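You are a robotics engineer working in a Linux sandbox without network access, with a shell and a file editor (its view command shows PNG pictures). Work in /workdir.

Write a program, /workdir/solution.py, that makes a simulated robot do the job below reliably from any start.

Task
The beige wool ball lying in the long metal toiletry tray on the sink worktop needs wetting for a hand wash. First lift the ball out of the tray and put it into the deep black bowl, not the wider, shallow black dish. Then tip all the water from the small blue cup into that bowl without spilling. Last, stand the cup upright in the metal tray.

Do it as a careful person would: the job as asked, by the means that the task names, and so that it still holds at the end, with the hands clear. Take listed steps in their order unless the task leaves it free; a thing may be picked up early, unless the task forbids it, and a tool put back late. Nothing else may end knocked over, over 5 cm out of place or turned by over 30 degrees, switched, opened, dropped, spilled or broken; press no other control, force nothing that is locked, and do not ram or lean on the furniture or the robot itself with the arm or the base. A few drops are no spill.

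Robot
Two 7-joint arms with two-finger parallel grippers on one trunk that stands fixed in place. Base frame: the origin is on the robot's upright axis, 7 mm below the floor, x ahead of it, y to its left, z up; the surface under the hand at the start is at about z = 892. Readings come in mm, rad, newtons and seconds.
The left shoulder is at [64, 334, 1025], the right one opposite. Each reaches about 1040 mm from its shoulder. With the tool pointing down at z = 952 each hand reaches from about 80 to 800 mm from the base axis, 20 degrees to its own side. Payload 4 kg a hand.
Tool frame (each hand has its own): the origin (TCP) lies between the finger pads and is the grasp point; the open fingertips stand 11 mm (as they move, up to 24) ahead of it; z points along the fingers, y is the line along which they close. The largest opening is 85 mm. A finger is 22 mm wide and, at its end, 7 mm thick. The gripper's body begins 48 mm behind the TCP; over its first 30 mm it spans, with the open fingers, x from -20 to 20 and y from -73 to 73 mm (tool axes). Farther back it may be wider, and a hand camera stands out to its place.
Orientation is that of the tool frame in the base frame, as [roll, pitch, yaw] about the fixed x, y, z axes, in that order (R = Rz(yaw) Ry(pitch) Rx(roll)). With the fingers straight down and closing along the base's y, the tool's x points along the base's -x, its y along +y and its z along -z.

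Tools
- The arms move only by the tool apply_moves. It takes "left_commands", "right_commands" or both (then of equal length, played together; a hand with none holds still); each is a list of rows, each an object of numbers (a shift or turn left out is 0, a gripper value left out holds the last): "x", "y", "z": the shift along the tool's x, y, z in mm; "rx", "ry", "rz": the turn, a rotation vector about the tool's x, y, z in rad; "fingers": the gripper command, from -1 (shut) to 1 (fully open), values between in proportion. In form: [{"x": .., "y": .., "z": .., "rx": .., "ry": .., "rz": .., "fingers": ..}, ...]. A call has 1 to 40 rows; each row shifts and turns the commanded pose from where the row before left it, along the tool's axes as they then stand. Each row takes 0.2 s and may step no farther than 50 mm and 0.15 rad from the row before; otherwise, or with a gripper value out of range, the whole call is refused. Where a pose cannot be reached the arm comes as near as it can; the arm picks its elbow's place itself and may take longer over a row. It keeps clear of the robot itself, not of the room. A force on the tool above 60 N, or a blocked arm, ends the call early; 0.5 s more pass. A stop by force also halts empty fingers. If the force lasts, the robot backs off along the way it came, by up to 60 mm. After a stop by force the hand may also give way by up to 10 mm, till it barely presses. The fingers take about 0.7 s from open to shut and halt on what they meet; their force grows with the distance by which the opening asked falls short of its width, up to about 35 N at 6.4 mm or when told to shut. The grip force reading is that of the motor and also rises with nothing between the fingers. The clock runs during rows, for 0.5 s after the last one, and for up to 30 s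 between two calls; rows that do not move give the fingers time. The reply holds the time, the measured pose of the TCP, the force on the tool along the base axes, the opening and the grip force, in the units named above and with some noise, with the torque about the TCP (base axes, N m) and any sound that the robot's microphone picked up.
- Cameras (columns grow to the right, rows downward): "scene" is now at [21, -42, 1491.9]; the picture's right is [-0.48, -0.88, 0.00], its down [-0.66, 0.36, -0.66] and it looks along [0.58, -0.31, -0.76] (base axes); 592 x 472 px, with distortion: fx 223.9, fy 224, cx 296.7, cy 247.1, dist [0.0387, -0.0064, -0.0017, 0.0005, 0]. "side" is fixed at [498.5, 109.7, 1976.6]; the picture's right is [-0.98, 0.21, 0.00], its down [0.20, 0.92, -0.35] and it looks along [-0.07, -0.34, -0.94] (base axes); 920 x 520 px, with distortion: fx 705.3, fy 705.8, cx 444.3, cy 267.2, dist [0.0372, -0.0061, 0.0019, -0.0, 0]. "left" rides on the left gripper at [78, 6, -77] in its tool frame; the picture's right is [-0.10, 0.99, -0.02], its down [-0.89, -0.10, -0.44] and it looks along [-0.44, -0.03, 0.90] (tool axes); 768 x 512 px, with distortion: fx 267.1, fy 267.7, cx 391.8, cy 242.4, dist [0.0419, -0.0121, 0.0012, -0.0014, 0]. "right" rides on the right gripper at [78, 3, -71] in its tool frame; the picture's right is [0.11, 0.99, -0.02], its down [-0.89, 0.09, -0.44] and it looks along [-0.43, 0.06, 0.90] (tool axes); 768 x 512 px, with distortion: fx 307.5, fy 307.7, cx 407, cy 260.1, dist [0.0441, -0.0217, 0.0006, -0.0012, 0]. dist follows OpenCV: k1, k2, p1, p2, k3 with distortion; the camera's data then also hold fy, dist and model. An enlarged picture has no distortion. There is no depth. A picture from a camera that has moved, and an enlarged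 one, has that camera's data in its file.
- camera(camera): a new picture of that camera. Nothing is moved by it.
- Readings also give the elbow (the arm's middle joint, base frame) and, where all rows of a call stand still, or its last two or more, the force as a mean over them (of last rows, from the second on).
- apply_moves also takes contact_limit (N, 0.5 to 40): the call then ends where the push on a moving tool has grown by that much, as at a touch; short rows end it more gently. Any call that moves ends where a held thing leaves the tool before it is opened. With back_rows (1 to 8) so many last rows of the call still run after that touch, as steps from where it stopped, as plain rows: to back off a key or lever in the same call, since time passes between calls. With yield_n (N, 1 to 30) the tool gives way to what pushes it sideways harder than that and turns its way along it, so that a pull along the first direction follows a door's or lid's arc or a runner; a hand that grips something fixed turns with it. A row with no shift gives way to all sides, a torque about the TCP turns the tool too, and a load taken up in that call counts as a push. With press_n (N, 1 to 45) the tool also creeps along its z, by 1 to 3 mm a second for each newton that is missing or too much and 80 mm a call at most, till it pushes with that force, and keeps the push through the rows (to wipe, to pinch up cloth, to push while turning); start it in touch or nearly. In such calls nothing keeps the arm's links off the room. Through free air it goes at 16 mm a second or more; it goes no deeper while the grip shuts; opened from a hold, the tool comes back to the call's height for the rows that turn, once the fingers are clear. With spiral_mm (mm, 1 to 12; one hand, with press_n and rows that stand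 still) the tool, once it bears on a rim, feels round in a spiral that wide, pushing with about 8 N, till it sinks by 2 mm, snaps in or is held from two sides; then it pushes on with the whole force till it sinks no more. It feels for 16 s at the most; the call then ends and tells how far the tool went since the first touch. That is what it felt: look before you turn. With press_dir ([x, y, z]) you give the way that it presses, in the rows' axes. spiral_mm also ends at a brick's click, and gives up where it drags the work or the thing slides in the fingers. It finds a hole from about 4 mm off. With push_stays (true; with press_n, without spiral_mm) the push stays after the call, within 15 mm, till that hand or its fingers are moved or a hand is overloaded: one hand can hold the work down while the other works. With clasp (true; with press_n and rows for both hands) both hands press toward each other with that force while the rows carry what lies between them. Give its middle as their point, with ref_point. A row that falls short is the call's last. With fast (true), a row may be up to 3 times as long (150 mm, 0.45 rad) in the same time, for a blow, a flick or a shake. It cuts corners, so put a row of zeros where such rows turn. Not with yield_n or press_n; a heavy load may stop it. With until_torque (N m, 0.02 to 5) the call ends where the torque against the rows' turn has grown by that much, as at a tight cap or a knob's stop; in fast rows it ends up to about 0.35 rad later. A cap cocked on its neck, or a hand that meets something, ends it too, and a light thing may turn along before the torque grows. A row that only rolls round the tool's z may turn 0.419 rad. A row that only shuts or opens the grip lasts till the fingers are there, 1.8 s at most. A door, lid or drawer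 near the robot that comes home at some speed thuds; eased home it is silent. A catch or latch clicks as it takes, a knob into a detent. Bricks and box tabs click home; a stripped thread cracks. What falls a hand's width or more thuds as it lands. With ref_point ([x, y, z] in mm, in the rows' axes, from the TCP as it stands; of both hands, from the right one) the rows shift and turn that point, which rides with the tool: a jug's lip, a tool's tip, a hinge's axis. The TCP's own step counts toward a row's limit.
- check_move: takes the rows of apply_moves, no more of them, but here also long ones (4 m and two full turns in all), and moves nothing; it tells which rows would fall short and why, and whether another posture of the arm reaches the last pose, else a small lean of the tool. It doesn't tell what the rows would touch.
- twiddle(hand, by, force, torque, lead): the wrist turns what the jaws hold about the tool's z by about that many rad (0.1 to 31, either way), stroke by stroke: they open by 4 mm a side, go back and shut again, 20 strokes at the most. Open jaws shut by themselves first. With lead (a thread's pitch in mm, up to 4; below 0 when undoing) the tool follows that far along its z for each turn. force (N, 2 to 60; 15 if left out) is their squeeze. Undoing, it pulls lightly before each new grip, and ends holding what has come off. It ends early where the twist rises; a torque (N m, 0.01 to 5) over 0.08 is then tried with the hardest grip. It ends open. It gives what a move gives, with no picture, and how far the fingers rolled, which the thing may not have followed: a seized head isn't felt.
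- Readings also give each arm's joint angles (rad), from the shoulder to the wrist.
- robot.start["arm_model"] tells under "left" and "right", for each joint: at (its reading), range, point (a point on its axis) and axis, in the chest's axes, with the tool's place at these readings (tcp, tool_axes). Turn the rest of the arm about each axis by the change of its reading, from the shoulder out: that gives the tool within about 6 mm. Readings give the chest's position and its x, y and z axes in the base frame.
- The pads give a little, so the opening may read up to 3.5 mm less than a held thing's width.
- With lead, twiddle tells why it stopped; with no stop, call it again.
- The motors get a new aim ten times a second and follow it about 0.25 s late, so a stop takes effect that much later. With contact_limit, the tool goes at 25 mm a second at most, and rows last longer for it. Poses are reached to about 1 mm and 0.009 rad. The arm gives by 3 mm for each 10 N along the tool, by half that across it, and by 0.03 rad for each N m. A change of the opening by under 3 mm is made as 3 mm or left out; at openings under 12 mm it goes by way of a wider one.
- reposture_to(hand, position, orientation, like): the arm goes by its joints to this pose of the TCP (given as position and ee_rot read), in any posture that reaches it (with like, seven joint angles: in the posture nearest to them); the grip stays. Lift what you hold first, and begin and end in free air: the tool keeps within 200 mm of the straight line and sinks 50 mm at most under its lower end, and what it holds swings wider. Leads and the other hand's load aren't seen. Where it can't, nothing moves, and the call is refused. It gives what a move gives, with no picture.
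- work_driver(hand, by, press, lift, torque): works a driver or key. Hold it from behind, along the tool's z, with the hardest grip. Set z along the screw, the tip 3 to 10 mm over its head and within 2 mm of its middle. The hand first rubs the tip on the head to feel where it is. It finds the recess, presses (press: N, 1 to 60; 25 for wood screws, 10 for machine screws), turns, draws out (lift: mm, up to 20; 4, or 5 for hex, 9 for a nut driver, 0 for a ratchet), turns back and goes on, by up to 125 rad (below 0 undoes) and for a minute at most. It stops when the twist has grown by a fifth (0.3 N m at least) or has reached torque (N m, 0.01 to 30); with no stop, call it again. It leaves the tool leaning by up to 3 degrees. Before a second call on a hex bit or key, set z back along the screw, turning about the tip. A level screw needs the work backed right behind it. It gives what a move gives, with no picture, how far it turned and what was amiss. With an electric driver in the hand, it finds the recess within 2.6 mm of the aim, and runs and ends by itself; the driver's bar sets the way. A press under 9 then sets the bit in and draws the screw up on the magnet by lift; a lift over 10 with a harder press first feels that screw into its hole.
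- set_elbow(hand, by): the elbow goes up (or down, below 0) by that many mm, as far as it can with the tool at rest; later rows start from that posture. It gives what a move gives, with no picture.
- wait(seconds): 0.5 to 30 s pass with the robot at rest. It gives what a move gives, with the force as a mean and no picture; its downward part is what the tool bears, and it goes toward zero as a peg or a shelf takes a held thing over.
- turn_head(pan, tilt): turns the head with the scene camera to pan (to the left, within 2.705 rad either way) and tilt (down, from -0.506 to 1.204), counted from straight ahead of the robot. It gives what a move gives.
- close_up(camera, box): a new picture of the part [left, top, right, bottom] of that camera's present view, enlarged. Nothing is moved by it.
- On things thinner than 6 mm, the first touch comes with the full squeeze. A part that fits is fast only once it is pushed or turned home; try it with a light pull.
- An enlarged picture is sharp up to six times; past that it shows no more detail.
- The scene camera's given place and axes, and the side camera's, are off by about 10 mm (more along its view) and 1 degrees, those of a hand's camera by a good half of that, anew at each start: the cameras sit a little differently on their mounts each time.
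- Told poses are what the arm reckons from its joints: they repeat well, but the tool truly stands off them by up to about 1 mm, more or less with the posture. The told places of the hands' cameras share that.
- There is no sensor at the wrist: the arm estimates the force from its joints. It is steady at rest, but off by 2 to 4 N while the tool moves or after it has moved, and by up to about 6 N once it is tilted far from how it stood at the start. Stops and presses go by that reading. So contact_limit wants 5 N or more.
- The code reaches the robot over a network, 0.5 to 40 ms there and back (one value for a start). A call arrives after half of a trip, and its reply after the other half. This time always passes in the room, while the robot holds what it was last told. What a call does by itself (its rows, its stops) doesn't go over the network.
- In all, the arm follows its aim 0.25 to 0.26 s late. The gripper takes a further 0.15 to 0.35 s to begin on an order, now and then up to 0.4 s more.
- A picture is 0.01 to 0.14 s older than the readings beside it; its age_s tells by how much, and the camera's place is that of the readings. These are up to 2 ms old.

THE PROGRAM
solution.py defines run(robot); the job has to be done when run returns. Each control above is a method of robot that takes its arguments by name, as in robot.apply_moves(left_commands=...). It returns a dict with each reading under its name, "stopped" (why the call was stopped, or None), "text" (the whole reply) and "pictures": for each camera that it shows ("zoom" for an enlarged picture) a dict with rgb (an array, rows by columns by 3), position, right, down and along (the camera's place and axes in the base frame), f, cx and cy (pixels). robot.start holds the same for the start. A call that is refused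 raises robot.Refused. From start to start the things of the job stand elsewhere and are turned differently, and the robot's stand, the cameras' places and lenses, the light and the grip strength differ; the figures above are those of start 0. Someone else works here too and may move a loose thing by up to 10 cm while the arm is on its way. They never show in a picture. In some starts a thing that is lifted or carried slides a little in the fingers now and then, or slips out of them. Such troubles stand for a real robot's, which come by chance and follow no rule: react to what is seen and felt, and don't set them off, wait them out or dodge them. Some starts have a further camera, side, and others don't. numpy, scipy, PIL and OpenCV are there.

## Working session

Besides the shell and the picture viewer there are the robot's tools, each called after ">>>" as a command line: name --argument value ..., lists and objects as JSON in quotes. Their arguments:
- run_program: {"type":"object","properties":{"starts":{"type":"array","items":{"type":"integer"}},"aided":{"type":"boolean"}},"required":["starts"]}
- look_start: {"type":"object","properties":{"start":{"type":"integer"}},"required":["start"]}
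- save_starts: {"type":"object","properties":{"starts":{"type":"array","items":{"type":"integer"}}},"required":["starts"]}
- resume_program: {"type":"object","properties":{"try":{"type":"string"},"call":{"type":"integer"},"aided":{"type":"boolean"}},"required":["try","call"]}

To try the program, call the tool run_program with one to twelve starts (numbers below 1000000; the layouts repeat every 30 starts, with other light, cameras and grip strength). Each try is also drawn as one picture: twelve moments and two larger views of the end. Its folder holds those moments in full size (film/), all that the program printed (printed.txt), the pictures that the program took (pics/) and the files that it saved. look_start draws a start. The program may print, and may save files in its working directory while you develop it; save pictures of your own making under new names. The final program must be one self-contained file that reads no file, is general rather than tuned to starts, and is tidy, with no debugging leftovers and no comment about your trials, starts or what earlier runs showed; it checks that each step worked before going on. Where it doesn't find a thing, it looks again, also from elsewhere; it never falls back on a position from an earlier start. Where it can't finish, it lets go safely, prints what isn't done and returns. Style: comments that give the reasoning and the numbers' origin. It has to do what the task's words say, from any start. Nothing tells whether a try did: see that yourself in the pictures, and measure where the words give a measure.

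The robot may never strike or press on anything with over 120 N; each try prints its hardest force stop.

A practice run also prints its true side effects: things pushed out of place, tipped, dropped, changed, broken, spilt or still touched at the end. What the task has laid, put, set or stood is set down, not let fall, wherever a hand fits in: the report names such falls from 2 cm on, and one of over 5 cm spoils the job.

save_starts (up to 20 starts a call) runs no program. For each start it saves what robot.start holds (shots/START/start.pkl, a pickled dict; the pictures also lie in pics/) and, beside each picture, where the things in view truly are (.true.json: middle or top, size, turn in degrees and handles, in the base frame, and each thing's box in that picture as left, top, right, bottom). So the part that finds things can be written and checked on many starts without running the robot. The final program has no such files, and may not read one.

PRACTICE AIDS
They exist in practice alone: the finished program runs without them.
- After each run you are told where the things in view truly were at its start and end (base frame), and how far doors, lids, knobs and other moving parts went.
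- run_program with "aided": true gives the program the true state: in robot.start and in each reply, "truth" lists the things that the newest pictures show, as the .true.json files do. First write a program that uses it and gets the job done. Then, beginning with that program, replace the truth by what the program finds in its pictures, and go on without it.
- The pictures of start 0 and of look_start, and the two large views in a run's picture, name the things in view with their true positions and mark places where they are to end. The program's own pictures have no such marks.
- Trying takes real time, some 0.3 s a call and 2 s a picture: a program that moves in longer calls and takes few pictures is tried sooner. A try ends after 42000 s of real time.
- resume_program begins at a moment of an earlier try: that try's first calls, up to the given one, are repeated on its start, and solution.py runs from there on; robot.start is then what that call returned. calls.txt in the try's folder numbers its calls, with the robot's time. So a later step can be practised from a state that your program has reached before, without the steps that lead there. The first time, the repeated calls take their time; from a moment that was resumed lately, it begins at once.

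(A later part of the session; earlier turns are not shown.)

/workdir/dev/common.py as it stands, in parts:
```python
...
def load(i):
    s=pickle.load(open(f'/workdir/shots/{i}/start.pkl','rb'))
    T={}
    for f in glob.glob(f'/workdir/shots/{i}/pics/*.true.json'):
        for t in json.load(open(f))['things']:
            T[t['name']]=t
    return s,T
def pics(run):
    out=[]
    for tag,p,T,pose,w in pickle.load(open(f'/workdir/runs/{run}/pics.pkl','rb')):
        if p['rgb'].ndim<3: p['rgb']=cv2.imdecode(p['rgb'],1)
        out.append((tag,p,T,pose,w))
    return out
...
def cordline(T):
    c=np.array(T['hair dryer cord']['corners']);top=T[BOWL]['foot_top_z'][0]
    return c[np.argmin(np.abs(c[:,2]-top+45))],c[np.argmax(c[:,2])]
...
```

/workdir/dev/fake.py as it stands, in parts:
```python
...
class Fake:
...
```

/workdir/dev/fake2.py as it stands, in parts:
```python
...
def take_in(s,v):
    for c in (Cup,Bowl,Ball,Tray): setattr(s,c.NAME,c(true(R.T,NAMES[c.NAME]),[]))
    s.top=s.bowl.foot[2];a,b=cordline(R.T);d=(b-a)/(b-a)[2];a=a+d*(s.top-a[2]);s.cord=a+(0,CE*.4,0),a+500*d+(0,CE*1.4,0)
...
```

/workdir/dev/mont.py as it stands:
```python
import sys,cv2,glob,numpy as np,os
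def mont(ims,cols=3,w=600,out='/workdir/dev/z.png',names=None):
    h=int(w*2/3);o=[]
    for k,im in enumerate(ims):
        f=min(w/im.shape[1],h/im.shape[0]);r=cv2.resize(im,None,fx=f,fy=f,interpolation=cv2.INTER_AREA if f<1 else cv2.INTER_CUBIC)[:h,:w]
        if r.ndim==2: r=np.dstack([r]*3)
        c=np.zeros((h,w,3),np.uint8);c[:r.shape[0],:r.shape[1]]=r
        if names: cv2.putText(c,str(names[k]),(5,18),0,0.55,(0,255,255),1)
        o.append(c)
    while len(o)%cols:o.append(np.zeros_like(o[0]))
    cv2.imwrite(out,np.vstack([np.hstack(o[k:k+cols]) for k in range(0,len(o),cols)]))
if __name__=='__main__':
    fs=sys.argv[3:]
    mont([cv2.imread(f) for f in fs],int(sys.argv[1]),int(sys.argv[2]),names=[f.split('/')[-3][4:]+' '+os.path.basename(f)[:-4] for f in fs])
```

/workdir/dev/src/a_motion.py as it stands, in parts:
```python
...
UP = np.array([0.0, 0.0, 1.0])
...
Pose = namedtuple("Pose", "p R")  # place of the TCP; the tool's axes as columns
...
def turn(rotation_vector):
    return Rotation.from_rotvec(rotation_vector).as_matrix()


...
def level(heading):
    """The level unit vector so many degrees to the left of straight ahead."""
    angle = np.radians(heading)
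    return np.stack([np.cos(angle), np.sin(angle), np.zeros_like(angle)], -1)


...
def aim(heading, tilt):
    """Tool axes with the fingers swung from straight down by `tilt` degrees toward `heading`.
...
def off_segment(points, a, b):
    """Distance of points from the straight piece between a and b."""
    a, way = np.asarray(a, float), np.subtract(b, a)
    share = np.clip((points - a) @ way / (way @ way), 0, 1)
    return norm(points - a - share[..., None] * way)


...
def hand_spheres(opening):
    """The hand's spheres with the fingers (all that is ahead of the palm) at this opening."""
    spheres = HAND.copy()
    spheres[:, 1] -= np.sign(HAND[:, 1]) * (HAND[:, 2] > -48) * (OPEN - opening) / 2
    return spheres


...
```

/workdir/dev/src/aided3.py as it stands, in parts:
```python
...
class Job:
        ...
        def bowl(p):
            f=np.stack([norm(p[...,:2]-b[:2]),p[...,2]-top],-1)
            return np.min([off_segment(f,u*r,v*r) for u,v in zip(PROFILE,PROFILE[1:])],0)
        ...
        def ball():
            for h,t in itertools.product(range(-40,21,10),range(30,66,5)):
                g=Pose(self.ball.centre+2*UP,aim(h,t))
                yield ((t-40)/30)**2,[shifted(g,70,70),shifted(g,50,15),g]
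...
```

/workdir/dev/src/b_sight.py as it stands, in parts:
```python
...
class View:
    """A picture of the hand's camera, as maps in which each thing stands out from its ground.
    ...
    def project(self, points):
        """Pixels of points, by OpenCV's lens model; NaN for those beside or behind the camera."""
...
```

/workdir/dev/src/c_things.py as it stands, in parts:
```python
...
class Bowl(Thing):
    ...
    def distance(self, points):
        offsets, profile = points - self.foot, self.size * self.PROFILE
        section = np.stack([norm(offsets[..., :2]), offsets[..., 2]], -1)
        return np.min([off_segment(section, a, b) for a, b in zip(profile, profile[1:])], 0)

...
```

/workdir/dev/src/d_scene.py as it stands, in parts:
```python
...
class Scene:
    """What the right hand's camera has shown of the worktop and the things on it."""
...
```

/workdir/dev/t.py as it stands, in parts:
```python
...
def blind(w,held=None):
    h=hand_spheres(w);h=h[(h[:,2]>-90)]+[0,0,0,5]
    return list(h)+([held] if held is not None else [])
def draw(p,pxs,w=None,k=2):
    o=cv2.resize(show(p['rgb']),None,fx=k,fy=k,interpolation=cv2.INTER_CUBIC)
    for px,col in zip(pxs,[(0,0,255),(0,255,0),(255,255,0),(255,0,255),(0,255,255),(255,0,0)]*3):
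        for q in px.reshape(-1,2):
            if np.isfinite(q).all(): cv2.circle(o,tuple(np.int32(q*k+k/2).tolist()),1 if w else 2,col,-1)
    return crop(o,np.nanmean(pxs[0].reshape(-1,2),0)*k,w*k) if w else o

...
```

View /workdir/runs/023_start6/film.png

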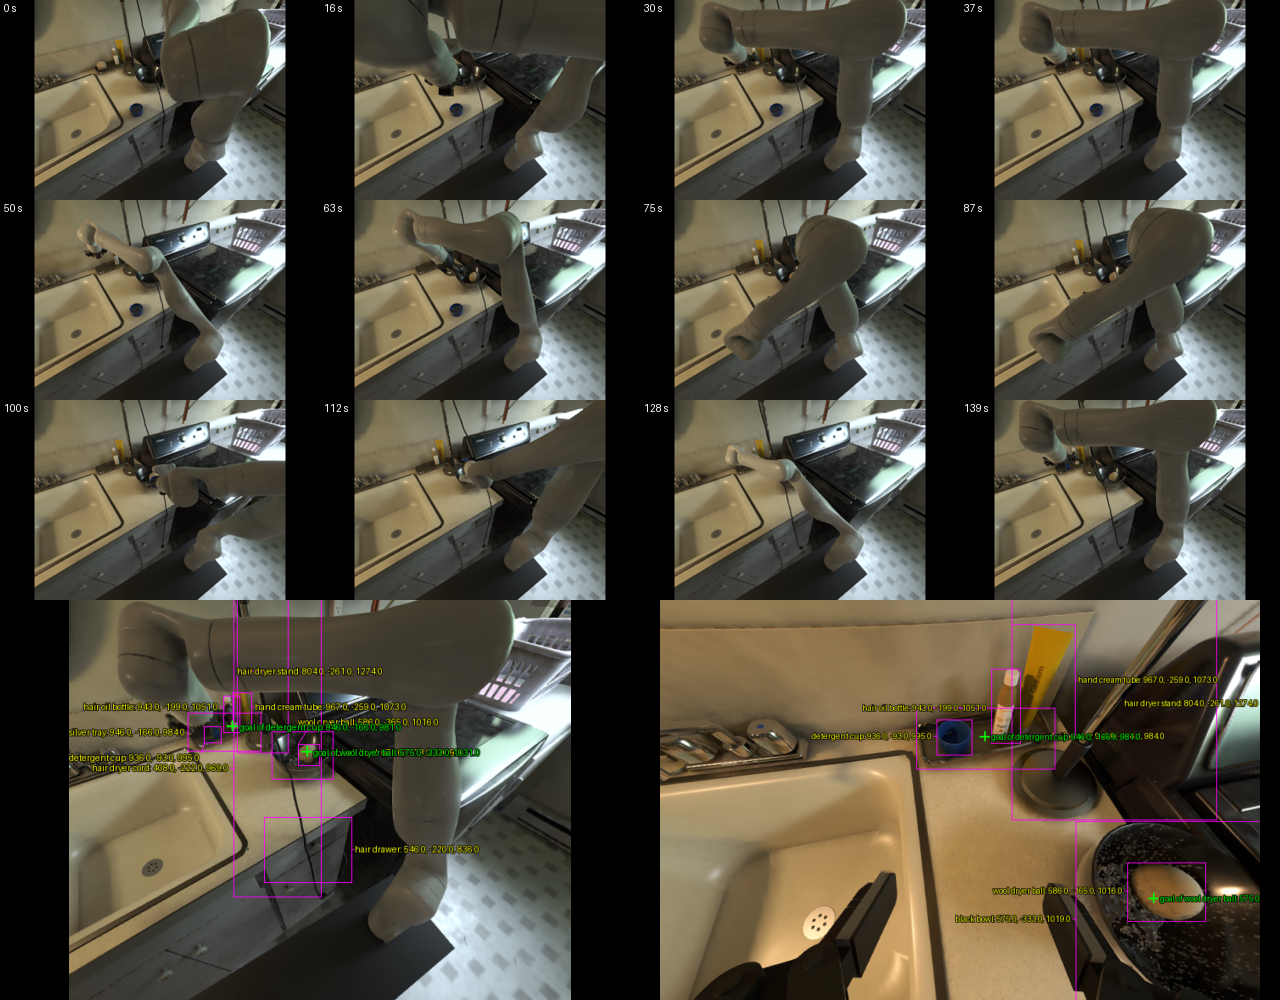

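```bash
cd /workdir/dev; cat > common2.py <<'E'
from t import *
def dev(*a): pass
def shots(run):
    out=[]
    for d in pickle.load(open(f'/workdir/runs/{run}/pics.pkl','rb')):
        d[1]['rgb']=cv2.imdecode(d[1]['rgb'],1);out.append(d)
    return out
def view(d,mount=None,mask=True):
    return View(d[1],Pose(*d[3]),d[5].copy() if mount is None else mount,blind(d[4],(0,0,3,d[6]+8) if d[6] else None) if mask else ())
def runs(*pre): return sorted((d for d in os.listdir('/workdir/runs') if d[:3] in pre and os.path.exists(f'/workdir/runs/{d}/pics.pkl')),key=lambda d:(d[:3],int(d[9:])))
E
sed -i 's/^exec(/def dev(*a): pass\nexec(/' t.py
cat > /tmp/a.py <<'E'
import sys;sys.path.insert(0,'/workdir/dev')
from common2 import *
ims=[]
for run in runs('023'):
    L=shots(run);S=Scene();V=[view(d,S.mount) for d in L[:6]];S.take_in(V);T=L[5][2]
    P=np.linspace(*S.cord,51);a,b=cordline(T);Q=a+(b-a)*((P[:,2]-a[2])/(b-a)[2])[:,None];print((P-Q)[::10,:2].round().tolist())
    for k in (0,2,3): ims.append(draw(L[k][1],[V[k].project(P),V[k].project(Q)],k=1))
mont(ims,3,620)
E
python3 /tmp/a.py
cat > /tmp/b.py <<'E'
import sys;sys.path.insert(0,'/workdir/dev')
import fake2
from fake2 import *
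fake2.CE=0
for i in (1,3,6,12):
    fake2.R=R=Fake(g,i);S=Scene();S.take_in(0);bowl=S.bowl;rb=S.ball.size
    H=hand_spheres(2*rb+10);res=[]
    for h,t,side,roll in itertools.product((-90,-75,-60),(22,30,34,38),(0,30,60,90),(0,20,40,-20)):
        Rm=aim(h,t)@turn(np.radians(roll)*UP);p=bowl.foot+.33*bowl.size*level(h+side)+(5.5+rb)*UP-5*Rm[:,2]
        P=p+H[:,:3]@Rm.T;res.append(((off_segment(P,*S.cord)-H[:,3]).min().round(),(bowl.distance(P)-H[:,3]).min().round(),h,t,side,roll))
    res=np.array(sorted(res,reverse=True),int);ok=res[res[:,1]>=4]
    print(i,ok[:5].tolist(),'noroll',ok[ok[:,5]==0][:4].tolist())
E
python3 /tmp/b.py
```

```text
[[-31.0, 15.0], [-10.0, 3.0], [12.0, -9.0], [33.0, -21.0], [54.0, -34.0], [75.0, -46.0]]
[[-24.0, 2.0], [-7.0, -1.0], [10.0, -5.0], [27.0, -8.0], [44.0, -12.0], [61.0, -15.0]]
1 [[28, 6, -90, 38, 0, -20], [24, 6, -75, 38, 0, -20], [23, 6, -90, 38, 0, 0], [19, 6, -60, 38, 0, -20], [18, 9, -90, 34, 0, -20]] noroll [[23, 6, -90, 38, 0, 0], [14, 6, -75, 38, 0, 0], [12, 10, -90, 34, 0, 0], [4, 10, -75, 34, 0, 0]]
3 [[37, 4, -75, 30, 30, -20], [37, 4, -90, 30, 30, -20], [27, 4, -60, 30, 30, -20], [26, 10, -90, 38, 0, -20], [26, 10, -90, 30, 0, -20]] noroll [[15, 12, -75, 30, 0, 0], [13, 12, -60, 34, 0, 0], [12, 12, -60, 30, 0, 0], [12, 11, -90, 22, 0, 0]]
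6 [[38, 5, -90, 30, 30, -20], [36, 4, -90, 34, 30, -20], [34, 4, -75, 34, 30, -20], [31, 5, -75, 30, 30, -20], [29, 4, -90, 30, 90, 40]] noroll [[17, 12, -75, 30, 0, 0], [14, 12, -90, 30, 0, 0], [12, 13, -60, 34, 0, 0], [12, 13, -75, 34, 0, 0]]
12 [[23, 6, -90, 22, 30, -20], [22, 4, -60, 30, 30, -20], [22, 4, -75, 30, 30, -20], [22, 4, -90, 30, 30, -20], [20, 5, -90, 38, 30, 40]] noroll [[11, 12, -90, 22, 0, 0], [6, 12, -60, 30, 0, 0], [6, 12, -75, 22, 0, 0], [3, 11, -90, 38, 0, 0]]
```

View /workdir/dev/z.png

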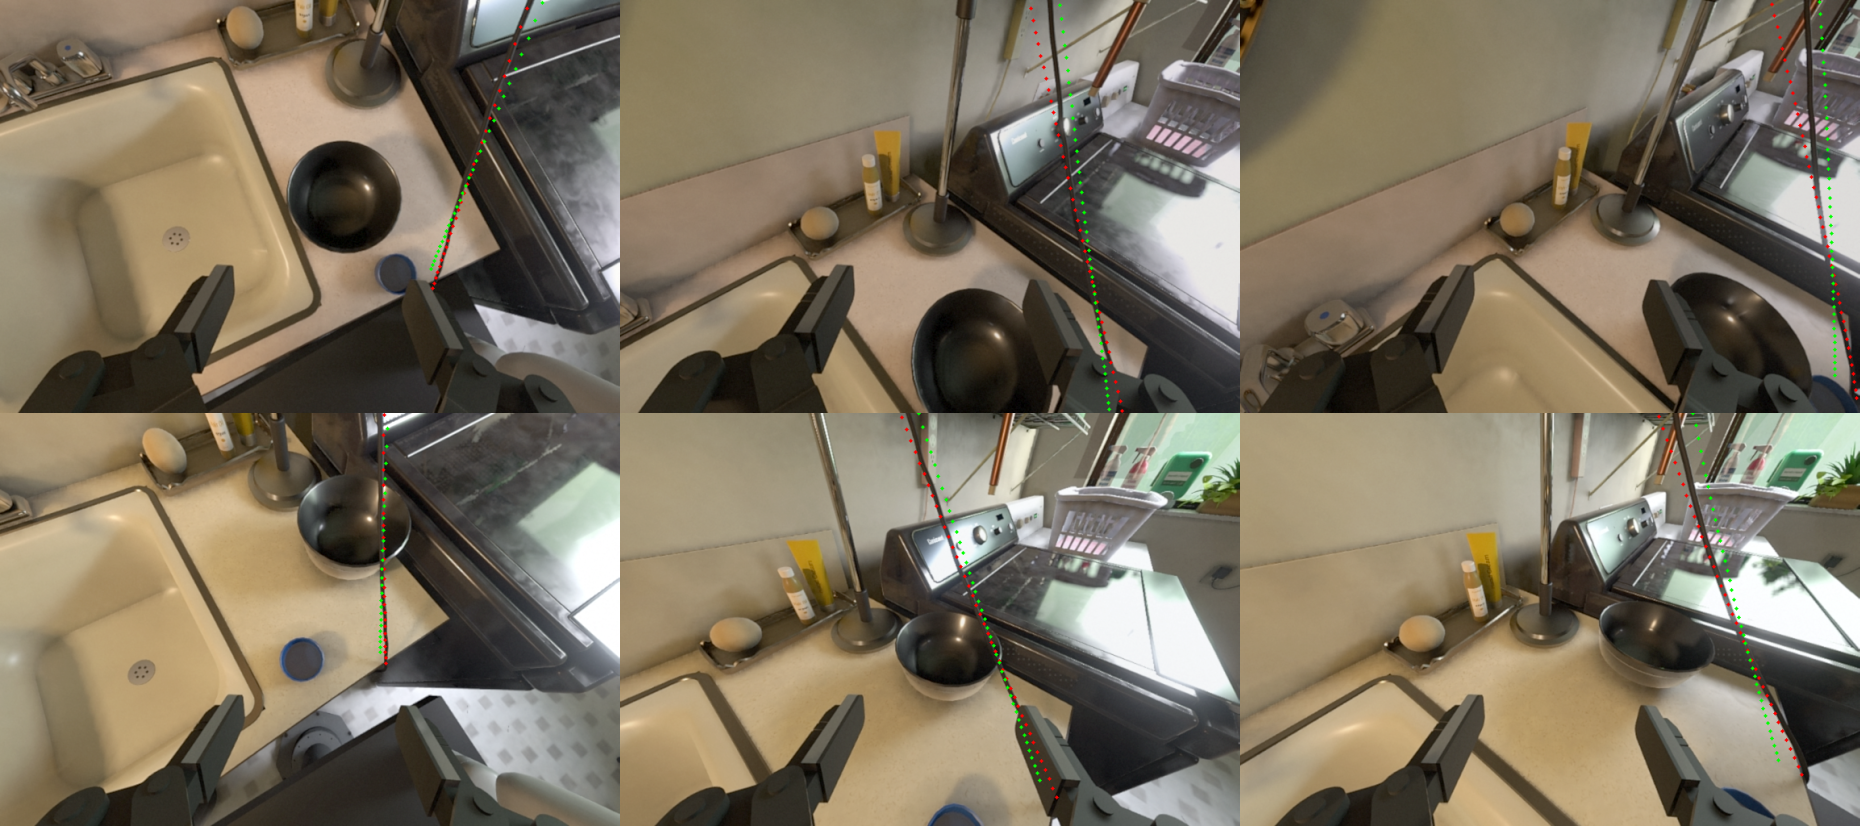

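```bash
cd /workdir/dev && wc -l src/* && cat src/a_motion.py src/b_sight.py
```

```text
  267 src/a_motion.py
  118 src/aided1.py
  159 src/aided2.py
  153 src/aided3.py
  116 src/b_sight.py
  187 src/c_things.py
  113 src/d_scene.py
  378 src/e_job.py
  251 src/old_motion.py
   45 src/pourtest.py
   36 src/survey_only.py
   36 src/z_dev.py
 1859 total
"""Wets the wool ball: ball into the deep bowl, the cup's water after it, the cup into the tray.

The right hand does the job and its camera does all the seeing. Things are found by fitting their
outlines to pictures from several sides, and are looked for again just before the hand gets to
them. Lengths are in mm in the base frame; headings and tilts are in degrees.
"""
import itertools
from collections import namedtuple
from contextlib import suppress

import cv2
import numpy as np
from scipy.ndimage import map_coordinates, maximum_filter
from scipy.spatial.transform import Rotation

UP = np.array([0.0, 0.0, 1.0])
OPEN = 85.0  # the largest opening of the fingers
FLOOR = 3.5  # the floors of tray and bowl lie so far above the worktop
STEP = 10.0  # between the places at which a thing is sought
NEAR_REACHES = (32, 16, 8, 4, 3)  # pixels in which the held cup's edge is sought; 3 are 1 mm
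LOOSE = 10.0  # so much wider than a thing the fingers open to let it go
CUP_TILT = 55  # flat enough to pour by rolling the wrist, steep enough to keep it off the worktop
CUP_SQUEEZE = 9.0  # the fingers reach their full force at 6.4 mm
GENTLE = 15  # mm a row (75 mm/s) with a full cup, so that the water doesn't slop

Pose = namedtuple("Pose", "p R")  # place of the TCP; the tool's axes as columns


class Trouble(Exception):
    """A step did not work; the message says what was seen or felt."""


# ---------------------------------------------------------------- geometry

def norm(v):
    return np.linalg.norm(v, axis=-1)


def unit(v):
    v = np.asarray(v, float)
    return v / np.maximum(norm(v), 1e-9)[..., None]


def turn(rotation_vector):
    return Rotation.from_rotvec(rotation_vector).as_matrix()


def turn_of(matrix):
    return Rotation.from_matrix(matrix).as_rotvec()


def level(heading):
    """The level unit vector so many degrees to the left of straight ahead."""
    angle = np.radians(heading)
    return np.stack([np.cos(angle), np.sin(angle), np.zeros_like(angle)], -1)


def heading_of(v):
    return np.degrees(np.arctan2(v[1], v[0]))


def at_height(p, z):
    return np.array([p[0], p[1], z])


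def aim(heading, tilt):
    """Tool axes with the fingers swung from straight down by `tilt` degrees toward `heading`.

    They close along a level line, and the hand's camera is on the upper side.
    """
    s, c = np.sin(np.radians(tilt)), np.cos(np.radians(tilt))
    x, z = c * level(heading) + s * UP, s * level(heading) - c * UP
    return np.column_stack([x, np.cross(z, x), z])


def shifted(pose, back=0.0, up=0.0):
    """The pose drawn back along its fingers and raised."""
    return Pose(pose.p - back * pose.R[:, 2] + up * UP, pose.R)


def between(a, b, share):
    return Pose(a.p + share * (b.p - a.p), a.R @ turn(share * turn_of(a.R.T @ b.R)))


def span(a, b):
    """The size of a move in mm; a turn counts with a row's limits, 50 mm to 0.15 rad."""
    return max(norm(b.p - a.p), norm(turn_of(a.R.T @ b.R)) * 50 / 0.15)


def off_segment(points, a, b):
    """Distance of points from the straight piece between a and b."""
    a, way = np.asarray(a, float), np.subtract(b, a)
    share = np.clip((points - a) @ way / (way @ way), 0, 1)
    return norm(points - a - share[..., None] * way)


# ---------------------------------------------------------------- the arm

# The open hand as spheres (x, y, z, radius) in the tool frame, from the gripper's data and from
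# its outline as the other hand's camera shows it. On both sides: the fingertip's corners, pad,
# knuckle, links, palm, the block under the base and the housing on the wrist. On the axis: base
# and wrist. Last, the hand's camera.
HAND = np.array(
    [(x, side * y, z, r) for side in (-1, 1) for x, y, z, r in (
        (-6, 46, 9, 7), (6, 46, 9, 7), (0, 46, -12, 12), (0, 59, -40, 14), (0, 59, -62, 13),
        (0, 57, -85, 13), (0, 30, -62, 20), (-45, 8, -96, 14), (-45, 8, -112, 14),
        (60, 28, -157, 21))]
    + [(0, 0, z, 40) for z in range(-125, -320, -38)] + [(82, 0, -96, 26)], float)


def hand_spheres(opening):
    """The hand's spheres with the fingers (all that is ahead of the palm) at this opening."""
    spheres = HAND.copy()
    spheres[:, 1] -= np.sign(HAND[:, 1]) * (HAND[:, 2] > -48) * (OPEN - opening) / 2
    return spheres


class Arm:
    """One arm: its kinematics, a chooser of safe paths, and checked moves."""

    def __init__(self, robot, hand, reply):
        self.robot, self.hand, self.reply = robot, hand, reply
        model = robot.start["arm_model"][hand]
        chest, axes = np.array(robot.start["chest position"]), np.array(robot.start["chest axes"])
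        self.q0 = np.array(model["at"])
        self.low, self.high = np.array(model["range"]).T
        self.points = chest + np.array(model["point"]) @ axes
        self.axes = unit(np.array(model["axis"]) @ axes)
        self.tool = Pose(chest + np.array(model["tcp"]) @ axes,
                         (np.array(model["tool_axes"]) @ axes).T)

    def reading(self, name):
        return np.array(self.reply[f"{self.hand}_{name}"], float)

    @property
    def pose(self):
        return Pose(self.reading("position"),
                    Rotation.from_euler("xyz", self.reading("ee_rot")).as_matrix())

    @property
    def grips(self):
        return self.reading("finger_force") > 1  # empty fingers read 0.1 N, the soft ball 4

    def forward(self, q):
        """Tool poses, joint places and joint axes for rows of joint angles."""
        R, shift = np.tile(np.eye(3), (len(q), 1, 1)), np.zeros((len(q), 3))
        places, axes = [], []
        for point, axis, angle in zip(self.points, self.axes, (q - self.q0).T):
            places.append(R @ point + shift)
            axes.append(R @ axis)
            R = R @ turn(angle[:, None] * axis)
            shift = places[-1] - R @ point
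        tool = Pose(R @ self.tool.p + shift, R @ self.tool.R)
        return tool, np.stack(places, 1), np.stack(axes, 1)

    def inverse(self, q, goal, rounds):
        """Joint angles for the goal with the least change from q, which is how the arm moves."""
        lever = 300.0  # mm from wrist to TCP: makes shifts and turns comparable
        for _ in range(rounds):
            tool, places, axes = self.forward(q)
            miss = np.hstack([(goal.p - tool.p) / lever, turn_of(goal.R @ tool.R.swapaxes(1, 2))])
            J = np.concatenate([np.cross(axes, tool.p[:, None] - places) / lever, axes], 2)
            step = J @ np.linalg.solve(J.swapaxes(1, 2) @ J + 1e-4 * np.eye(6), miss[..., None])
            step = step[..., 0] / np.maximum(1, np.abs(step).max(1) / 0.3)
            q = np.clip(q + step, self.low, self.high)
        return q

    def rate(self, paths, obstacles, opening):
        """Cost of each path (equally many poses, from where the hand is); inf if it won't do.

        The arm is led along them in thought. Nearness to an obstacle or to a joint's end costs,
        and so does travel of the joints, which shoots up where the wrist is nearly straight.
        An obstacle is a pair: its distance from given points, and the room wanted round it.
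        """
        q = np.tile(self.reading("joint angles"), (len(paths), 1))
        paths = [[self.pose] + list(path) for path in paths]
        room = np.full((len(obstacles), len(q)), np.inf)
        play, miss, travel = np.full(len(q), np.inf), np.zeros(len(q)), np.zeros(len(q))
        along = np.linspace(0, 1, 7)[:, None]
        hand = hand_spheres(opening)
        radii = np.r_[hand[:, 3], [50] * 2 * len(along)]  # the links are under 100 mm thick
        for k in range(1, len(paths[0])):
            a, b = (Pose(*map(np.array, zip(*(path[i] for path in paths)))) for i in (k - 1, k))
            swing = turn_of(a.R.swapaxes(1, 2) @ b.R)
            steps = int(max(span(path[k - 1], path[k]) for path in paths) / 25) + 1
            for share in np.arange(1, steps + 1) / steps:
                goal = Pose(a.p + share * (b.p - a.p), a.R @ turn(share * swing))
                before, q = q, self.inverse(q, goal, 2)
                tool, places, _ = self.forward(q)
                spheres = np.hstack(
                    [tool.p[:, None] + hand[:, :3] @ tool.R.swapaxes(1, 2)]
                    + [places[:, [j]] * (1 - along) + places[:, [j + 2]] * along for j in (1, 3)])
                for i, (distance, _) in enumerate(obstacles):
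                    room[i] = np.minimum(room[i], (distance(spheres) - radii).min(1))
                play = np.minimum(play, np.minimum(q - self.low, self.high - q).min(1))
                miss = np.maximum(miss, norm(tool.p - goal.p))
                travel += norm(q - before)
        wanted = np.array([[wanted] for _, wanted in obstacles])
        cost = (10 * (np.maximum(0, 1 - room / wanted) ** 2).sum(0)
                + 4 * np.maximum(0, 1 - play / 0.3) ** 2 + 0.2 * travel)
        self.debug = room, play, miss, travel  #DEV
        return np.where((miss < 3) & (room.min(0) > 0), cost, np.inf)

    def choose(self, options, obstacles, opening=OPEN):
        """The best path of options (extra cost, path)."""
        extra, paths = zip(*options)
        cost = self.rate(paths, obstacles, opening) + extra
        if not np.isfinite(cost.min()):
            raise Trouble("there is no clear way for the arm")
        i = int(np.argmin(cost)); z = paths[i][min(4, len(paths[i]) - 1)].R[:, 2]  #DEV
        dev(f"  plan: #{i} of {np.isfinite(cost).sum()}/{len(cost)} cost {cost[i]:.1f} head {heading_of(z):.0f} tilt {np.degrees(np.arccos(-z[2])):.0f} room", self.debug[0][:, i].round(), "play %.2f miss %.1f travel %.1f" % tuple(d[i] for d in self.debug[1:]))  #DEV
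        return paths[int(np.argmin(cost))]

    def rows(self, rows, **options):
        self.reply = self.robot.apply_moves(**{f"{self.hand}_commands": rows}, **options)
        return self.reply["stopped"]

    def follow(self, path, pace=40.0, touch=None):
        """Moves through the poses at up to `pace` mm a row, easing in and out.

        With `touch` (N) the move may end at a contact, and tells whether it did.
        """
        path = [self.pose] + list(path)
        marks = np.cumsum([0] + [span(a, b) + 1e-6 for a, b in zip(path, path[1:])])
        # The speed grows over the first three rows and fades over the last three.
        count = int(marks[-1] / pace) + 4
        speeds = np.minimum(np.minimum(np.arange(count), np.arange(count)[::-1]) + 0.5, 3)
        stations = np.interp(np.cumsum(speeds) / speeds.sum() * marks[-1], marks, range(len(path)))
        rows, last = [], path[0]
        for station in stations:
            k = min(int(station), len(path) - 2)
            pose = between(path[k], path[k + 1], station - k)
            step = np.r_[last.R.T @ (pose.p - last.p), turn_of(last.R.T @ pose.R)]
            rows.append(dict(zip(("x", "y", "z", "rx", "ry", "rz"), step.tolist())))
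            last = pose
        options = {"contact_limit": touch} if touch else {}
        for first in range(0, len(rows), 40):  # a call takes 40 rows at most
            stopped = self.rows(rows[first:first + 40], **options)
            if stopped and touch:
                return True
            if stopped:
                raise Trouble(f"a move was stopped: {stopped}")
        if span(self.pose, path[-1]) > 15:
            raise Trouble("the arm fell short of its aim")
        return False

    def fingers(self, opening):
        """Drives the fingers to an opening in mm; the still row lets them settle."""
        # Nearly open is made fully open, since a later change by under 3 mm might be left out.
        command = 1.0 if opening > OPEN - 4 else float(2 * opening / OPEN - 1)
        self.rows([{"fingers": command}] * 2)

    def raise_elbow(self):
        """Moves of the hand let the elbow drift sideways; this puts it back on top."""
        self.reply = self.robot.set_elbow(hand=self.hand, by=300)

    def reposture(self, pose):
        """Goes to the pose by the joints, into the posture with elbow up and wrist bent down."""
        swing = np.radians(heading_of(pose.p - 300 * pose.R[:, 2] - self.points[1]))
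        seed = np.array([[swing * np.sign(self.axes[0, 2]), 0.3, 0, 1.5, 0, 1.2, 0]])
        self.reply = self.robot.reposture_to(
            hand=self.hand, position=pose.p.tolist(),
            orientation=Rotation.from_matrix(pose.R).as_euler("xyz").tolist(),
            like=self.inverse(seed, pose, 40)[0].tolist())
        if self.reply["stopped"]:
            raise Trouble(f"a move was stopped: {self.reply['stopped']}")



# ---------------------------------------------------------------- seeing

class View:
    """A picture of the hand's camera, as maps in which each thing stands out from its ground.

    The maps are made of logarithms, so their steps don't depend on exposure or colour cast.
    `blind` lists spheres in the tool frame that block the view: the fingers and their load.
    """

    def __init__(self, picture, tool, mount, blind=()):
        self.tool, self.mount = tool, mount
        self.told = Pose(np.array(picture["position"]),
                         np.column_stack([picture[axis] for axis in ("right", "down", "along")]))
        self.focal = np.array([picture["f"], picture.get("fy", picture["f"])])
        self.middle = np.array([picture["cx"], picture["cy"]])
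        self.lens = np.array(picture.get("dist", np.zeros(5)))
        # Adding 12 grey levels keeps the grain of black things small.
        logs = np.log(cv2.GaussianBlur(picture["rgb"].astype(np.float32), (0, 0), 1.0) + 12)
        self.whole = logs.mean(2)
        for *centre, radius in blind:
            edge = self.project(horizon(tool.p + tool.R @ centre, radius, self.eye.p, 24))
            cv2.fillConvexPoly(logs, np.int32(edge[np.isfinite(edge[:, 0])]), (np.nan,) * 3)
        light, warm = logs.mean(2), logs[..., 0] - logs[..., 2]
        # Most of what is bright is the cream of worktop and sink. The ball is up to 0.3 warmer
        # than that, the yellow toiletries far more, so warmth beyond 0.3 counts against beige.
        warm -= np.median(warm[light > np.nanmedian(light)])
        beige = light + np.minimum(warm, 0.9 - 2 * warm)
        self.maps = {"dark": -light, "blue": -warm, "beige": beige}

    @property
    def eye(self):
        """Where the camera truly is: the told place, shifted and turned by its mount's error."""
        return Pose(self.told.p + self.told.R @ self.mount[:3], self.told.R @ turn(self.mount[3:]))

    def project(self, points):
        """Pixels of points, by OpenCV's lens model; NaN for those beside or behind the camera."""
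        eye = self.eye
        x, y, z = np.moveaxis((points - eye.p) @ eye.R, -1, 0)
        z = np.where(z > 0.45 * np.hypot(x, y), z, np.nan)
        x, y = x / z, y / z
        k1, k2, p1, p2, k3 = self.lens
        r = x * x + y * y
        stretch = 1 + r * (k1 + r * (k2 + r * k3)) + 2 * (p1 * y + p2 * x)
        return np.stack([x * stretch + p2 * r, y * stretch + p1 * r], -1) * self.focal + self.middle


def circle(count):
    return level(np.arange(count) * 360 / count)


def horizon(centre, radius, eye, count):
    """The outline of spheres as seen from the eye, anticlockwise."""
    radius = np.asarray(radius)[..., None]
    toward, share = unit(eye - centre), np.minimum(radius / norm(eye - centre)[..., None], 1)
    across = unit(np.cross(toward, (1, 0, 0))) * radius * np.sqrt(1 - share ** 2)
    axes = np.stack([across, np.cross(toward, across)], -2)
    return (centre + radius * share * toward)[..., None, :] + circle(count)[:, :2] @ axes


def read(image, pixels):
    """The map's values at these pixels; NaN where it shows nothing."""
    places = np.nan_to_num([pixels[..., 1], pixels[..., 0]], nan=-9)
    return map_coordinates(image, places, order=1, cval=np.nan)


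def outward(pixels):
    """The normals of an outline that runs anticlockwise in the picture."""
    return unit(np.gradient(pixels, axis=-2))[..., ::-1] * (-1, 1)


def fall(image, pixels, reach, shift=0):
    """By how much the map falls outward across outlines (moved out by `shift`) within a reach."""
    normals = outward(pixels)
    return (read(image, pixels + (shift - reach) * normals)
            - read(image, pixels + (shift + reach) * normals))


def fit(outlines, start, slack, reaches=(8, 5, 3, 2)):
    """Changes numbers till the outlines that they give lie on edges of the pictures.

    outlines(numbers) lists (map, pixels, full contrast); slack is how far each number may be
    off. Each round seeks the steepest fall of the map across the outline, within a reach in
    pixels; faint edges and those that disagree with the rest count little.
    """
    def traced(change):
        return np.vstack([pixels for _, pixels, _ in outlines(start + slack * change)])

    change, units = np.zeros(len(start)), np.eye(len(start))
    for reach in reaches:
        ticks = np.linspace(-reach, reach, 21)
        gaps, trust, normals = [], [], []
        for image, pixels, full in outlines(start + slack * change):
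            normals.append(outward(pixels))
            falls = fall(image, pixels, 1.5, ticks[:, None, None])
            gaps.append(ticks[falls.argmax(0)])
            trust.append(np.clip(2 * np.nan_to_num(falls.max(0)) / full, 0, 1) ** 2)
        gaps, trust, normals = map(np.concatenate, (gaps, trust, normals))
        nudged = np.array([traced(change + 0.01 * one) for one in units])
        slopes = np.nan_to_num(((nudged - traced(change)) * normals).sum(2) / 0.01)
        step = np.zeros(len(start))
        for spread in np.linspace(1, 0.25, 8) * reach:
            weighed = slopes * trust / (1 + ((gaps - step @ slopes) / spread) ** 2)
            step = np.linalg.solve(weighed @ slopes.T + units, weighed @ gaps - change)
        change += step
    return start + slack * change


def grid(*axes):
    """All combinations of the axes' values, one in each row."""
    return np.stack(np.meshgrid(*axes, indexing="ij"), -1).reshape(-1, len(axes))


def around(middle, reach):
    return middle + np.arange(-reach, reach + 1, STEP)
```

```bash
cd /workdir/dev && cat src/c_things.py src/d_scene.py
```

```text
# ---------------------------------------------------------------- the things

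class Thing:
    """A thing of the job, known by its outline, with the views that show it where it now is.

    Its numbers are x, y and z of its foot and its size; its other measures are given as shares of
    that size. A kind of thing names the MAP on which it is higher than its ground, the step that
    counts as FULL contrast there, and the score above which it is CLEAR: about midway between
    those of the thing itself and of look-alikes.
    """

    RAISED = 0.0  # of its foot above the worktop

    def __init__(self, numbers, views):
        self.numbers, self.views = numbers, list(views)

    @property
    def foot(self):
        return self.numbers[:3].copy()

    @property
    def size(self):
        return self.numbers[3]

    @property
    def height(self):
        return self.HEIGHT * self.size

    @property
    def centre(self):
        return self.foot + self.height / 2 * UP

    @property
    def score(self):
        return self.scores(self.numbers[None], self.views)[0]

    def checked(self, bonus=0.0):
        if self.score + bonus < self.CLEAR:
            raise Trouble(f"the {self.NAME} is not to be seen")
        return self

    @classmethod
    def trace(cls, numbers, view, count=64):
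        return view.maps[cls.MAP], view.project(cls.outline(numbers, view.eye.p, count)), cls.FULL

    @classmethod
    def edges(cls, candidates, view, blur):
        """The contrast at each point of the candidates' outlines, if they may be `blur` mm off."""
        image, pixels, _ = cls.trace(candidates, view, 24 if blur else 64)
        reach = 2 + blur * view.focal[0] / norm(candidates[:, :3] - view.eye.p)
        return fall(image, pixels, reach[:, None, None])

    @classmethod
    def scores(cls, candidates, views, blur=0):
        """The share of each candidate's outline that shows; a few hidden parts don't count."""
        edges = np.hstack([cls.edges(candidates, view, blur) for view in views])
        count = np.maximum(np.isfinite(edges).sum(1), 0.7 * edges.shape[1] / np.sqrt(len(views)))
        return np.nansum(np.clip(edges / cls.FULL, 0, 1), 1) / count

    @classmethod
    def fitted(cls, views, start, slack, **options):
        return cls(fit(lambda numbers: [cls.trace(numbers, view) for view in views],
                       start, slack[:len(start)], **options), views)

    @classmethod
    def find(cls, views, candidates, slack):
        """Fits the five most promising candidates to the views, and gives the best."""
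        scores = np.concatenate([cls.scores(candidates[first:first + 5000], views, STEP / 2)
                                 for first in range(0, len(candidates), 5000)])
        fits = []
        for _ in range(5):
            start = candidates[scores.argmax()]
            scores[norm(candidates[:, :2] - start[:2]) < 1.5 * STEP] = -1
            fits.append(cls.fitted(views, start, slack))
        cls.last = np.array([f.score for f in fits]), np.array([f.numbers for f in fits])  #DEV
        return max(fits, key=lambda thing: thing.score)


class Cup(Thing):
    """Its size is the rim's radius; about 68 mm across at the rim, 64 at the base and 30 high."""

    NAME, MAP, FULL, CLEAR = "cup", "blue", 0.5, 0.6
    HEIGHT, BASE = 0.89, 0.94

    @classmethod
    def outline(cls, numbers, eye, count):
        foot, size, out = numbers[..., None, :3], numbers[..., None, 3:], circle(count)
        rim, base = foot + size * (out + cls.HEIGHT * UP), foot + size * cls.BASE * out
        facing = ((eye - rim) * (cls.HEIGHT * out - (1 - cls.BASE) * UP)).sum(-1) > 0
        return np.where(facing[..., None], base, rim)  # the wall shows where it faces the eye

    def bareness(self, view):
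        """Water looks grey, the bare floor deep blue and darker: this is then some 0.7 higher."""
        def ring(name, share):
            points = self.foot + share * (self.size * circle(48) + self.height * UP)
            return np.nanmedian(read(view.maps[name], view.project(points)))

        return ring("blue", 0.45) + ring("dark", 0.45) - ring("dark", 0.94)


class Bowl(Thing):
    """Its size is the rim's radius; about 180 mm across and 83 high, unlike the shallow dish.

    The outline is the rim alone, since the glossy outside mirrors the bright worktop.
    """

    NAME, MAP, FULL, CLEAR = "bowl", "dark", 0.6, 0.35
    HEIGHT = 0.92
    # The inside from the middle to the rim's outer edge: radius and height.
    PROFILE = np.array(
        [(0, 0.05), (0.5, 0.05), (0.72, 0.2), (0.87, 0.5), (0.97, HEIGHT), (1.03, HEIGHT)])

    @classmethod
    def outline(cls, numbers, eye, count):
        return numbers[..., None, :3] + numbers[..., None, 3:] * (circle(count) + cls.HEIGHT * UP)

    @property
    def mouth(self):
        return self.foot + self.height * UP

    def distance(self, points):
        offsets, profile = points - self.foot, self.size * self.PROFILE
        section = np.stack([norm(offsets[..., :2]), offsets[..., 2]], -1)
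        return np.min([off_segment(section, a, b) for a, b in zip(profile, profile[1:])], 0)

    def holds(self, thing):
        return norm((thing.foot - self.foot)[:2]) < 0.7 * self.size


class Ball(Thing):
    """Its size is its radius; it is about as wide as the cup, and a little flat where it lies."""

    NAME, MAP, FULL, CLEAR = "ball", "beige", 0.2, 0.5
    HEIGHT, RAISED = 1.94, FLOOR

    @classmethod
    def outline(cls, numbers, eye, count):
        centre = numbers[..., :3] + cls.HEIGHT / 2 * numbers[..., 3:] * UP
        return horizon(centre, numbers[..., 3], eye, count)

    @classmethod
    def edges(cls, candidates, view, blur):
        """On the bare worktop its edge is faint, but it is sharp, and the wool inside is even."""
        if blur:
            return super().edges(candidates, view, blur)
        image, pixels, _ = cls.trace(candidates, view)
        return 3 * (fall(image, pixels, 2) - np.abs(fall(image, pixels, 2, -4)))


class Tray(Thing):
    """Its size is its length; about 279 by 108 mm and 17 high.

    It lies along the wall. Toiletries stand in its right half; a fifth number is the heading
    toward the left, free end.
    """

    NAME, MAP, FULL, CLEAR = "tray", "dark", 0.3, 0.4
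    WIDTH, HEIGHT = 0.387, 0.062

    @classmethod
    def outline(cls, numbers, eye, count):
        corners = np.array([(1, 1), (-1, 1), (-1, -1), (1, -1), (1, 1)]) * (0.5, cls.WIDTH / 2)
        shares = (np.arange(count)[:, None] + 0.5) * 4 / count
        along, across = (np.interp(shares, range(5), values) for values in corners.T)
        foot, size, heading = numbers[..., None, :3], numbers[..., None, 3:4], numbers[..., 4:]
        rim = along * level(heading) + across * level(heading + 90) + cls.HEIGHT * UP
        return foot + size * rim

    @classmethod
    def edges(cls, candidates, view, blur):
        """Its polished rim is both dark and bright, so the contrast is always taken well apart.

        The wall, the sink and the toiletries frame oblongs too, but these lack the free end.
        """
        edges = super().edges(candidates, view, 7)
        return np.minimum(edges, np.sort(np.nan_to_num(edges[:, -6:]))[:, [-2]])

    @property
    def axes(self):
        """Toward the free end and away from the wall, as columns."""
        return level(self.numbers[4] + np.array([0, 90])).T

    def holds(self, cup):
        room = self.size / 2 * np.array([1, self.WIDTH]) - cup.BASE * cup.size
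        return all(np.abs((cup.foot - self.foot) @ self.axes) < room)


def fingertips():
    """The outlines of the open pads in the tool frame, where the camera sees past them.

    From the gripper's data: 22 mm wide, 11 ahead of the TCP; the upper corner is chamfered.
    """
    corners = np.array([(-11, 0, -20), (-11, 0, 11), (8.3, 0, 11), (8.3, 6, 11)]) + (0, OPEN / 2, 0)
    line = np.vstack([np.linspace(a, b, count, endpoint=False)
                      for a, b, count in zip(corners, corners[1:], (24, 16, 12))])
    return np.array([line * (1, -1, 1), line[::-1]])


class Scene:
    """What the right hand's camera has shown of the worktop and the things on it."""

    def __init__(self):
        self.mount = np.zeros(6)  # the camera's shift and turn on its bracket; all views share it
        self.fingers = self.top = self.cup = self.bowl = self.ball = self.tray = self.cord = None
        self.earlier = []  # things as seen before they were moved: they still tell of the worktop

    def take_in(self, views):
        """Finds everything in views past the open hand from several sides."""
        self.find_fingers(views)
        # Only the cup is blue, so it is sought in all of the right arm's reach and at all heights
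        # of a worktop. It tells the others' level and, roughly, their sizes.
        places = np.arange(150, 1050, STEP), np.arange(-550, 100, STEP)
        cups = grid(*places, np.arange(810, 1050, 15), 35)
        self.cup = Cup.find(views, cups, (STEP, STEP, 20, 3)).checked()
        self.top, size = self.cup.numbers[2:]
        bowls = grid(*places, self.top, size * np.array([2.5, 2.66, 2.8]))
        self.bowl = Bowl.find(views, bowls, (STEP, STEP, 3, 6)).checked()
        balls = grid(*places, self.top + FLOOR, size)
        self.ball = Ball.find(views, balls, (STEP, STEP, 5, 2)).checked()
        self.adjust()
        # The ball lies in the tray's free half, and the last view is the one that faces it.
        (x, y, _), length = self.ball.foot, 8.24 * self.cup.size
        trays = grid(around(x, 50), around(y - length / 4, 60), self.top, length, range(65, 116, 5))
        self.tray = Tray.find(views[-1:], trays, (STEP, STEP, 0, 5, 3)).checked()
        self.cord = self.find_cord(views)

    def find_fingers(self, views):
        """The fingers show how far the camera is off its told place: by up to some 20 mm."""
        view = views[0]
        dark = -np.max([view.whole for view in views], 0)  # only they are dark in every view
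        tips = view.tool.p + fingertips() @ view.tool.R.T
        self.mount[:] = 0
        shifts = grid(np.arange(-12, 13, 1.5), np.arange(-12, 13, 1.5), np.arange(-27, 28, 3))
        pixels = view.project(tips - (shifts @ view.told.R.T)[:, None, None])
        contrast = np.minimum(np.nan_to_num(fall(dark, pixels, 3)), 0.8).mean(2)
        best = contrast.sum(1).argmax()
        dev("fingers", contrast[best], shifts[best])  #DEV
        if contrast[best].min() < 0.35:  # half of what a finger has against the worktop
            raise Trouble("the fingers don't stand out in the pictures")
        self.mount[:3] = shifts[best]
        self.fingers = lambda: [(dark, pixels, 0.5) for pixels in view.project(tips)]

    def find_cord(self, views):
        """Two points of the hair dryer's cord, which rises from the worktop's front right corner.

        It is the straight line that is thin and dark in all views: sought coarsely by its foot
        and its slope toward the dryer, then more finely round the best.
        """
        thin = [np.minimum(cv2.morphologyEx(view.whole, cv2.MORPH_BLACKHAT, np.ones((13, 13))), 0.5)
                * np.isfinite(view.maps["dark"]) for view in views]
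        lines = grid(np.arange(150, 450, 12), np.arange(-480, -180, 12), self.top,
                     np.arange(0.6, 1.1, 0.05), np.arange(-0.45, 0.05, 0.05), 1)
        finer = grid(*[(-1, 0, 1), (-1, 0, 1), 0] * 2) * (4, 4, 0, 0.016, 0.016, 0)
        for blur in (7, 3):
            points = lines[:, None, :3] + np.linspace(50, 350, 16)[:, None] * lines[:, None, 3:]
            scores = sum(np.nansum(read(maximum_filter(image, blur), view.project(points)), 1)
                         for image, view in zip(thin, views))
            best = lines[np.argsort(-scores)[:200]]
            lines = (best[:, None] + finer).reshape(-1, 6)
        return best[0, :3], best[0, :3] + 500 * best[0, 3:]

    def adjust(self):
        """Fits the camera's mount, the worktop's height and the round things to all views."""
        things = self.earlier + [self.cup, self.bowl, self.ball]

        def outlines(numbers):
            self.mount[:], self.top = numbers[:6], numbers[6]
            traces = self.fingers()
            for thing, (x, y, size) in zip(things, numbers[7:].reshape(-1, 3)):
                thing.numbers = np.array([x, y, self.top + thing.RAISED, size])
                traces += [thing.trace(thing.numbers, view) for view in thing.views]
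            return traces

        start = np.hstack([self.mount, self.top] + [thing.numbers[[0, 1, 3]] for thing in things])
        slack = [4, 4, 4, 0.008, 0.008, 0.008, 10] + [5, 5, 2] * len(things)
        outlines(fit(outlines, start, slack, (5, 3, 2, 2)))

    def displace(self, thing, foot):
        """Notes that a thing is no longer where its views show it."""
        if thing.views and thing is not self.tray:
            self.earlier.append(type(thing)(thing.numbers, thing.views))
        thing.numbers, thing.views = np.r_[foot, thing.numbers[3:]], []

    def track(self, thing, views, reach=120):
        """Finds a standing thing anew; the usual reach covers a move of 10 cm.

        Its last place has a bonus, so that a look-alike can't win where it is partly hidden.
        """
        (x, y, _, *shape), z = thing.numbers, self.top + thing.RAISED
        slack, bonus = (STEP, STEP, 0, 0, 3), 0.15
        stayed = thing.fitted(views, np.array([x, y, z, *shape]), slack)
        moved = thing.find(views, grid(around(x, reach), around(y, reach), z, *shape), slack)
        dev(f"  track {thing.NAME} stayed {stayed.score:.2f}", (stayed.numbers - thing.numbers).round(1), f"moved {moved.score:.2f}", (moved.numbers - thing.numbers).round(1), "false %.2f" % max([0] + list(thing.last[0][norm(thing.last[1][:, :2] - stayed.numbers[:2]) > 15])))  #DEV
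        found = moved.checked() if moved.score > stayed.score + bonus else stayed.checked(bonus)
        if norm(found.foot - thing.foot) > 6:  # more than two sightings of it differ
            self.displace(thing, found.foot)
        thing.numbers = found.numbers
        thing.views += views
```

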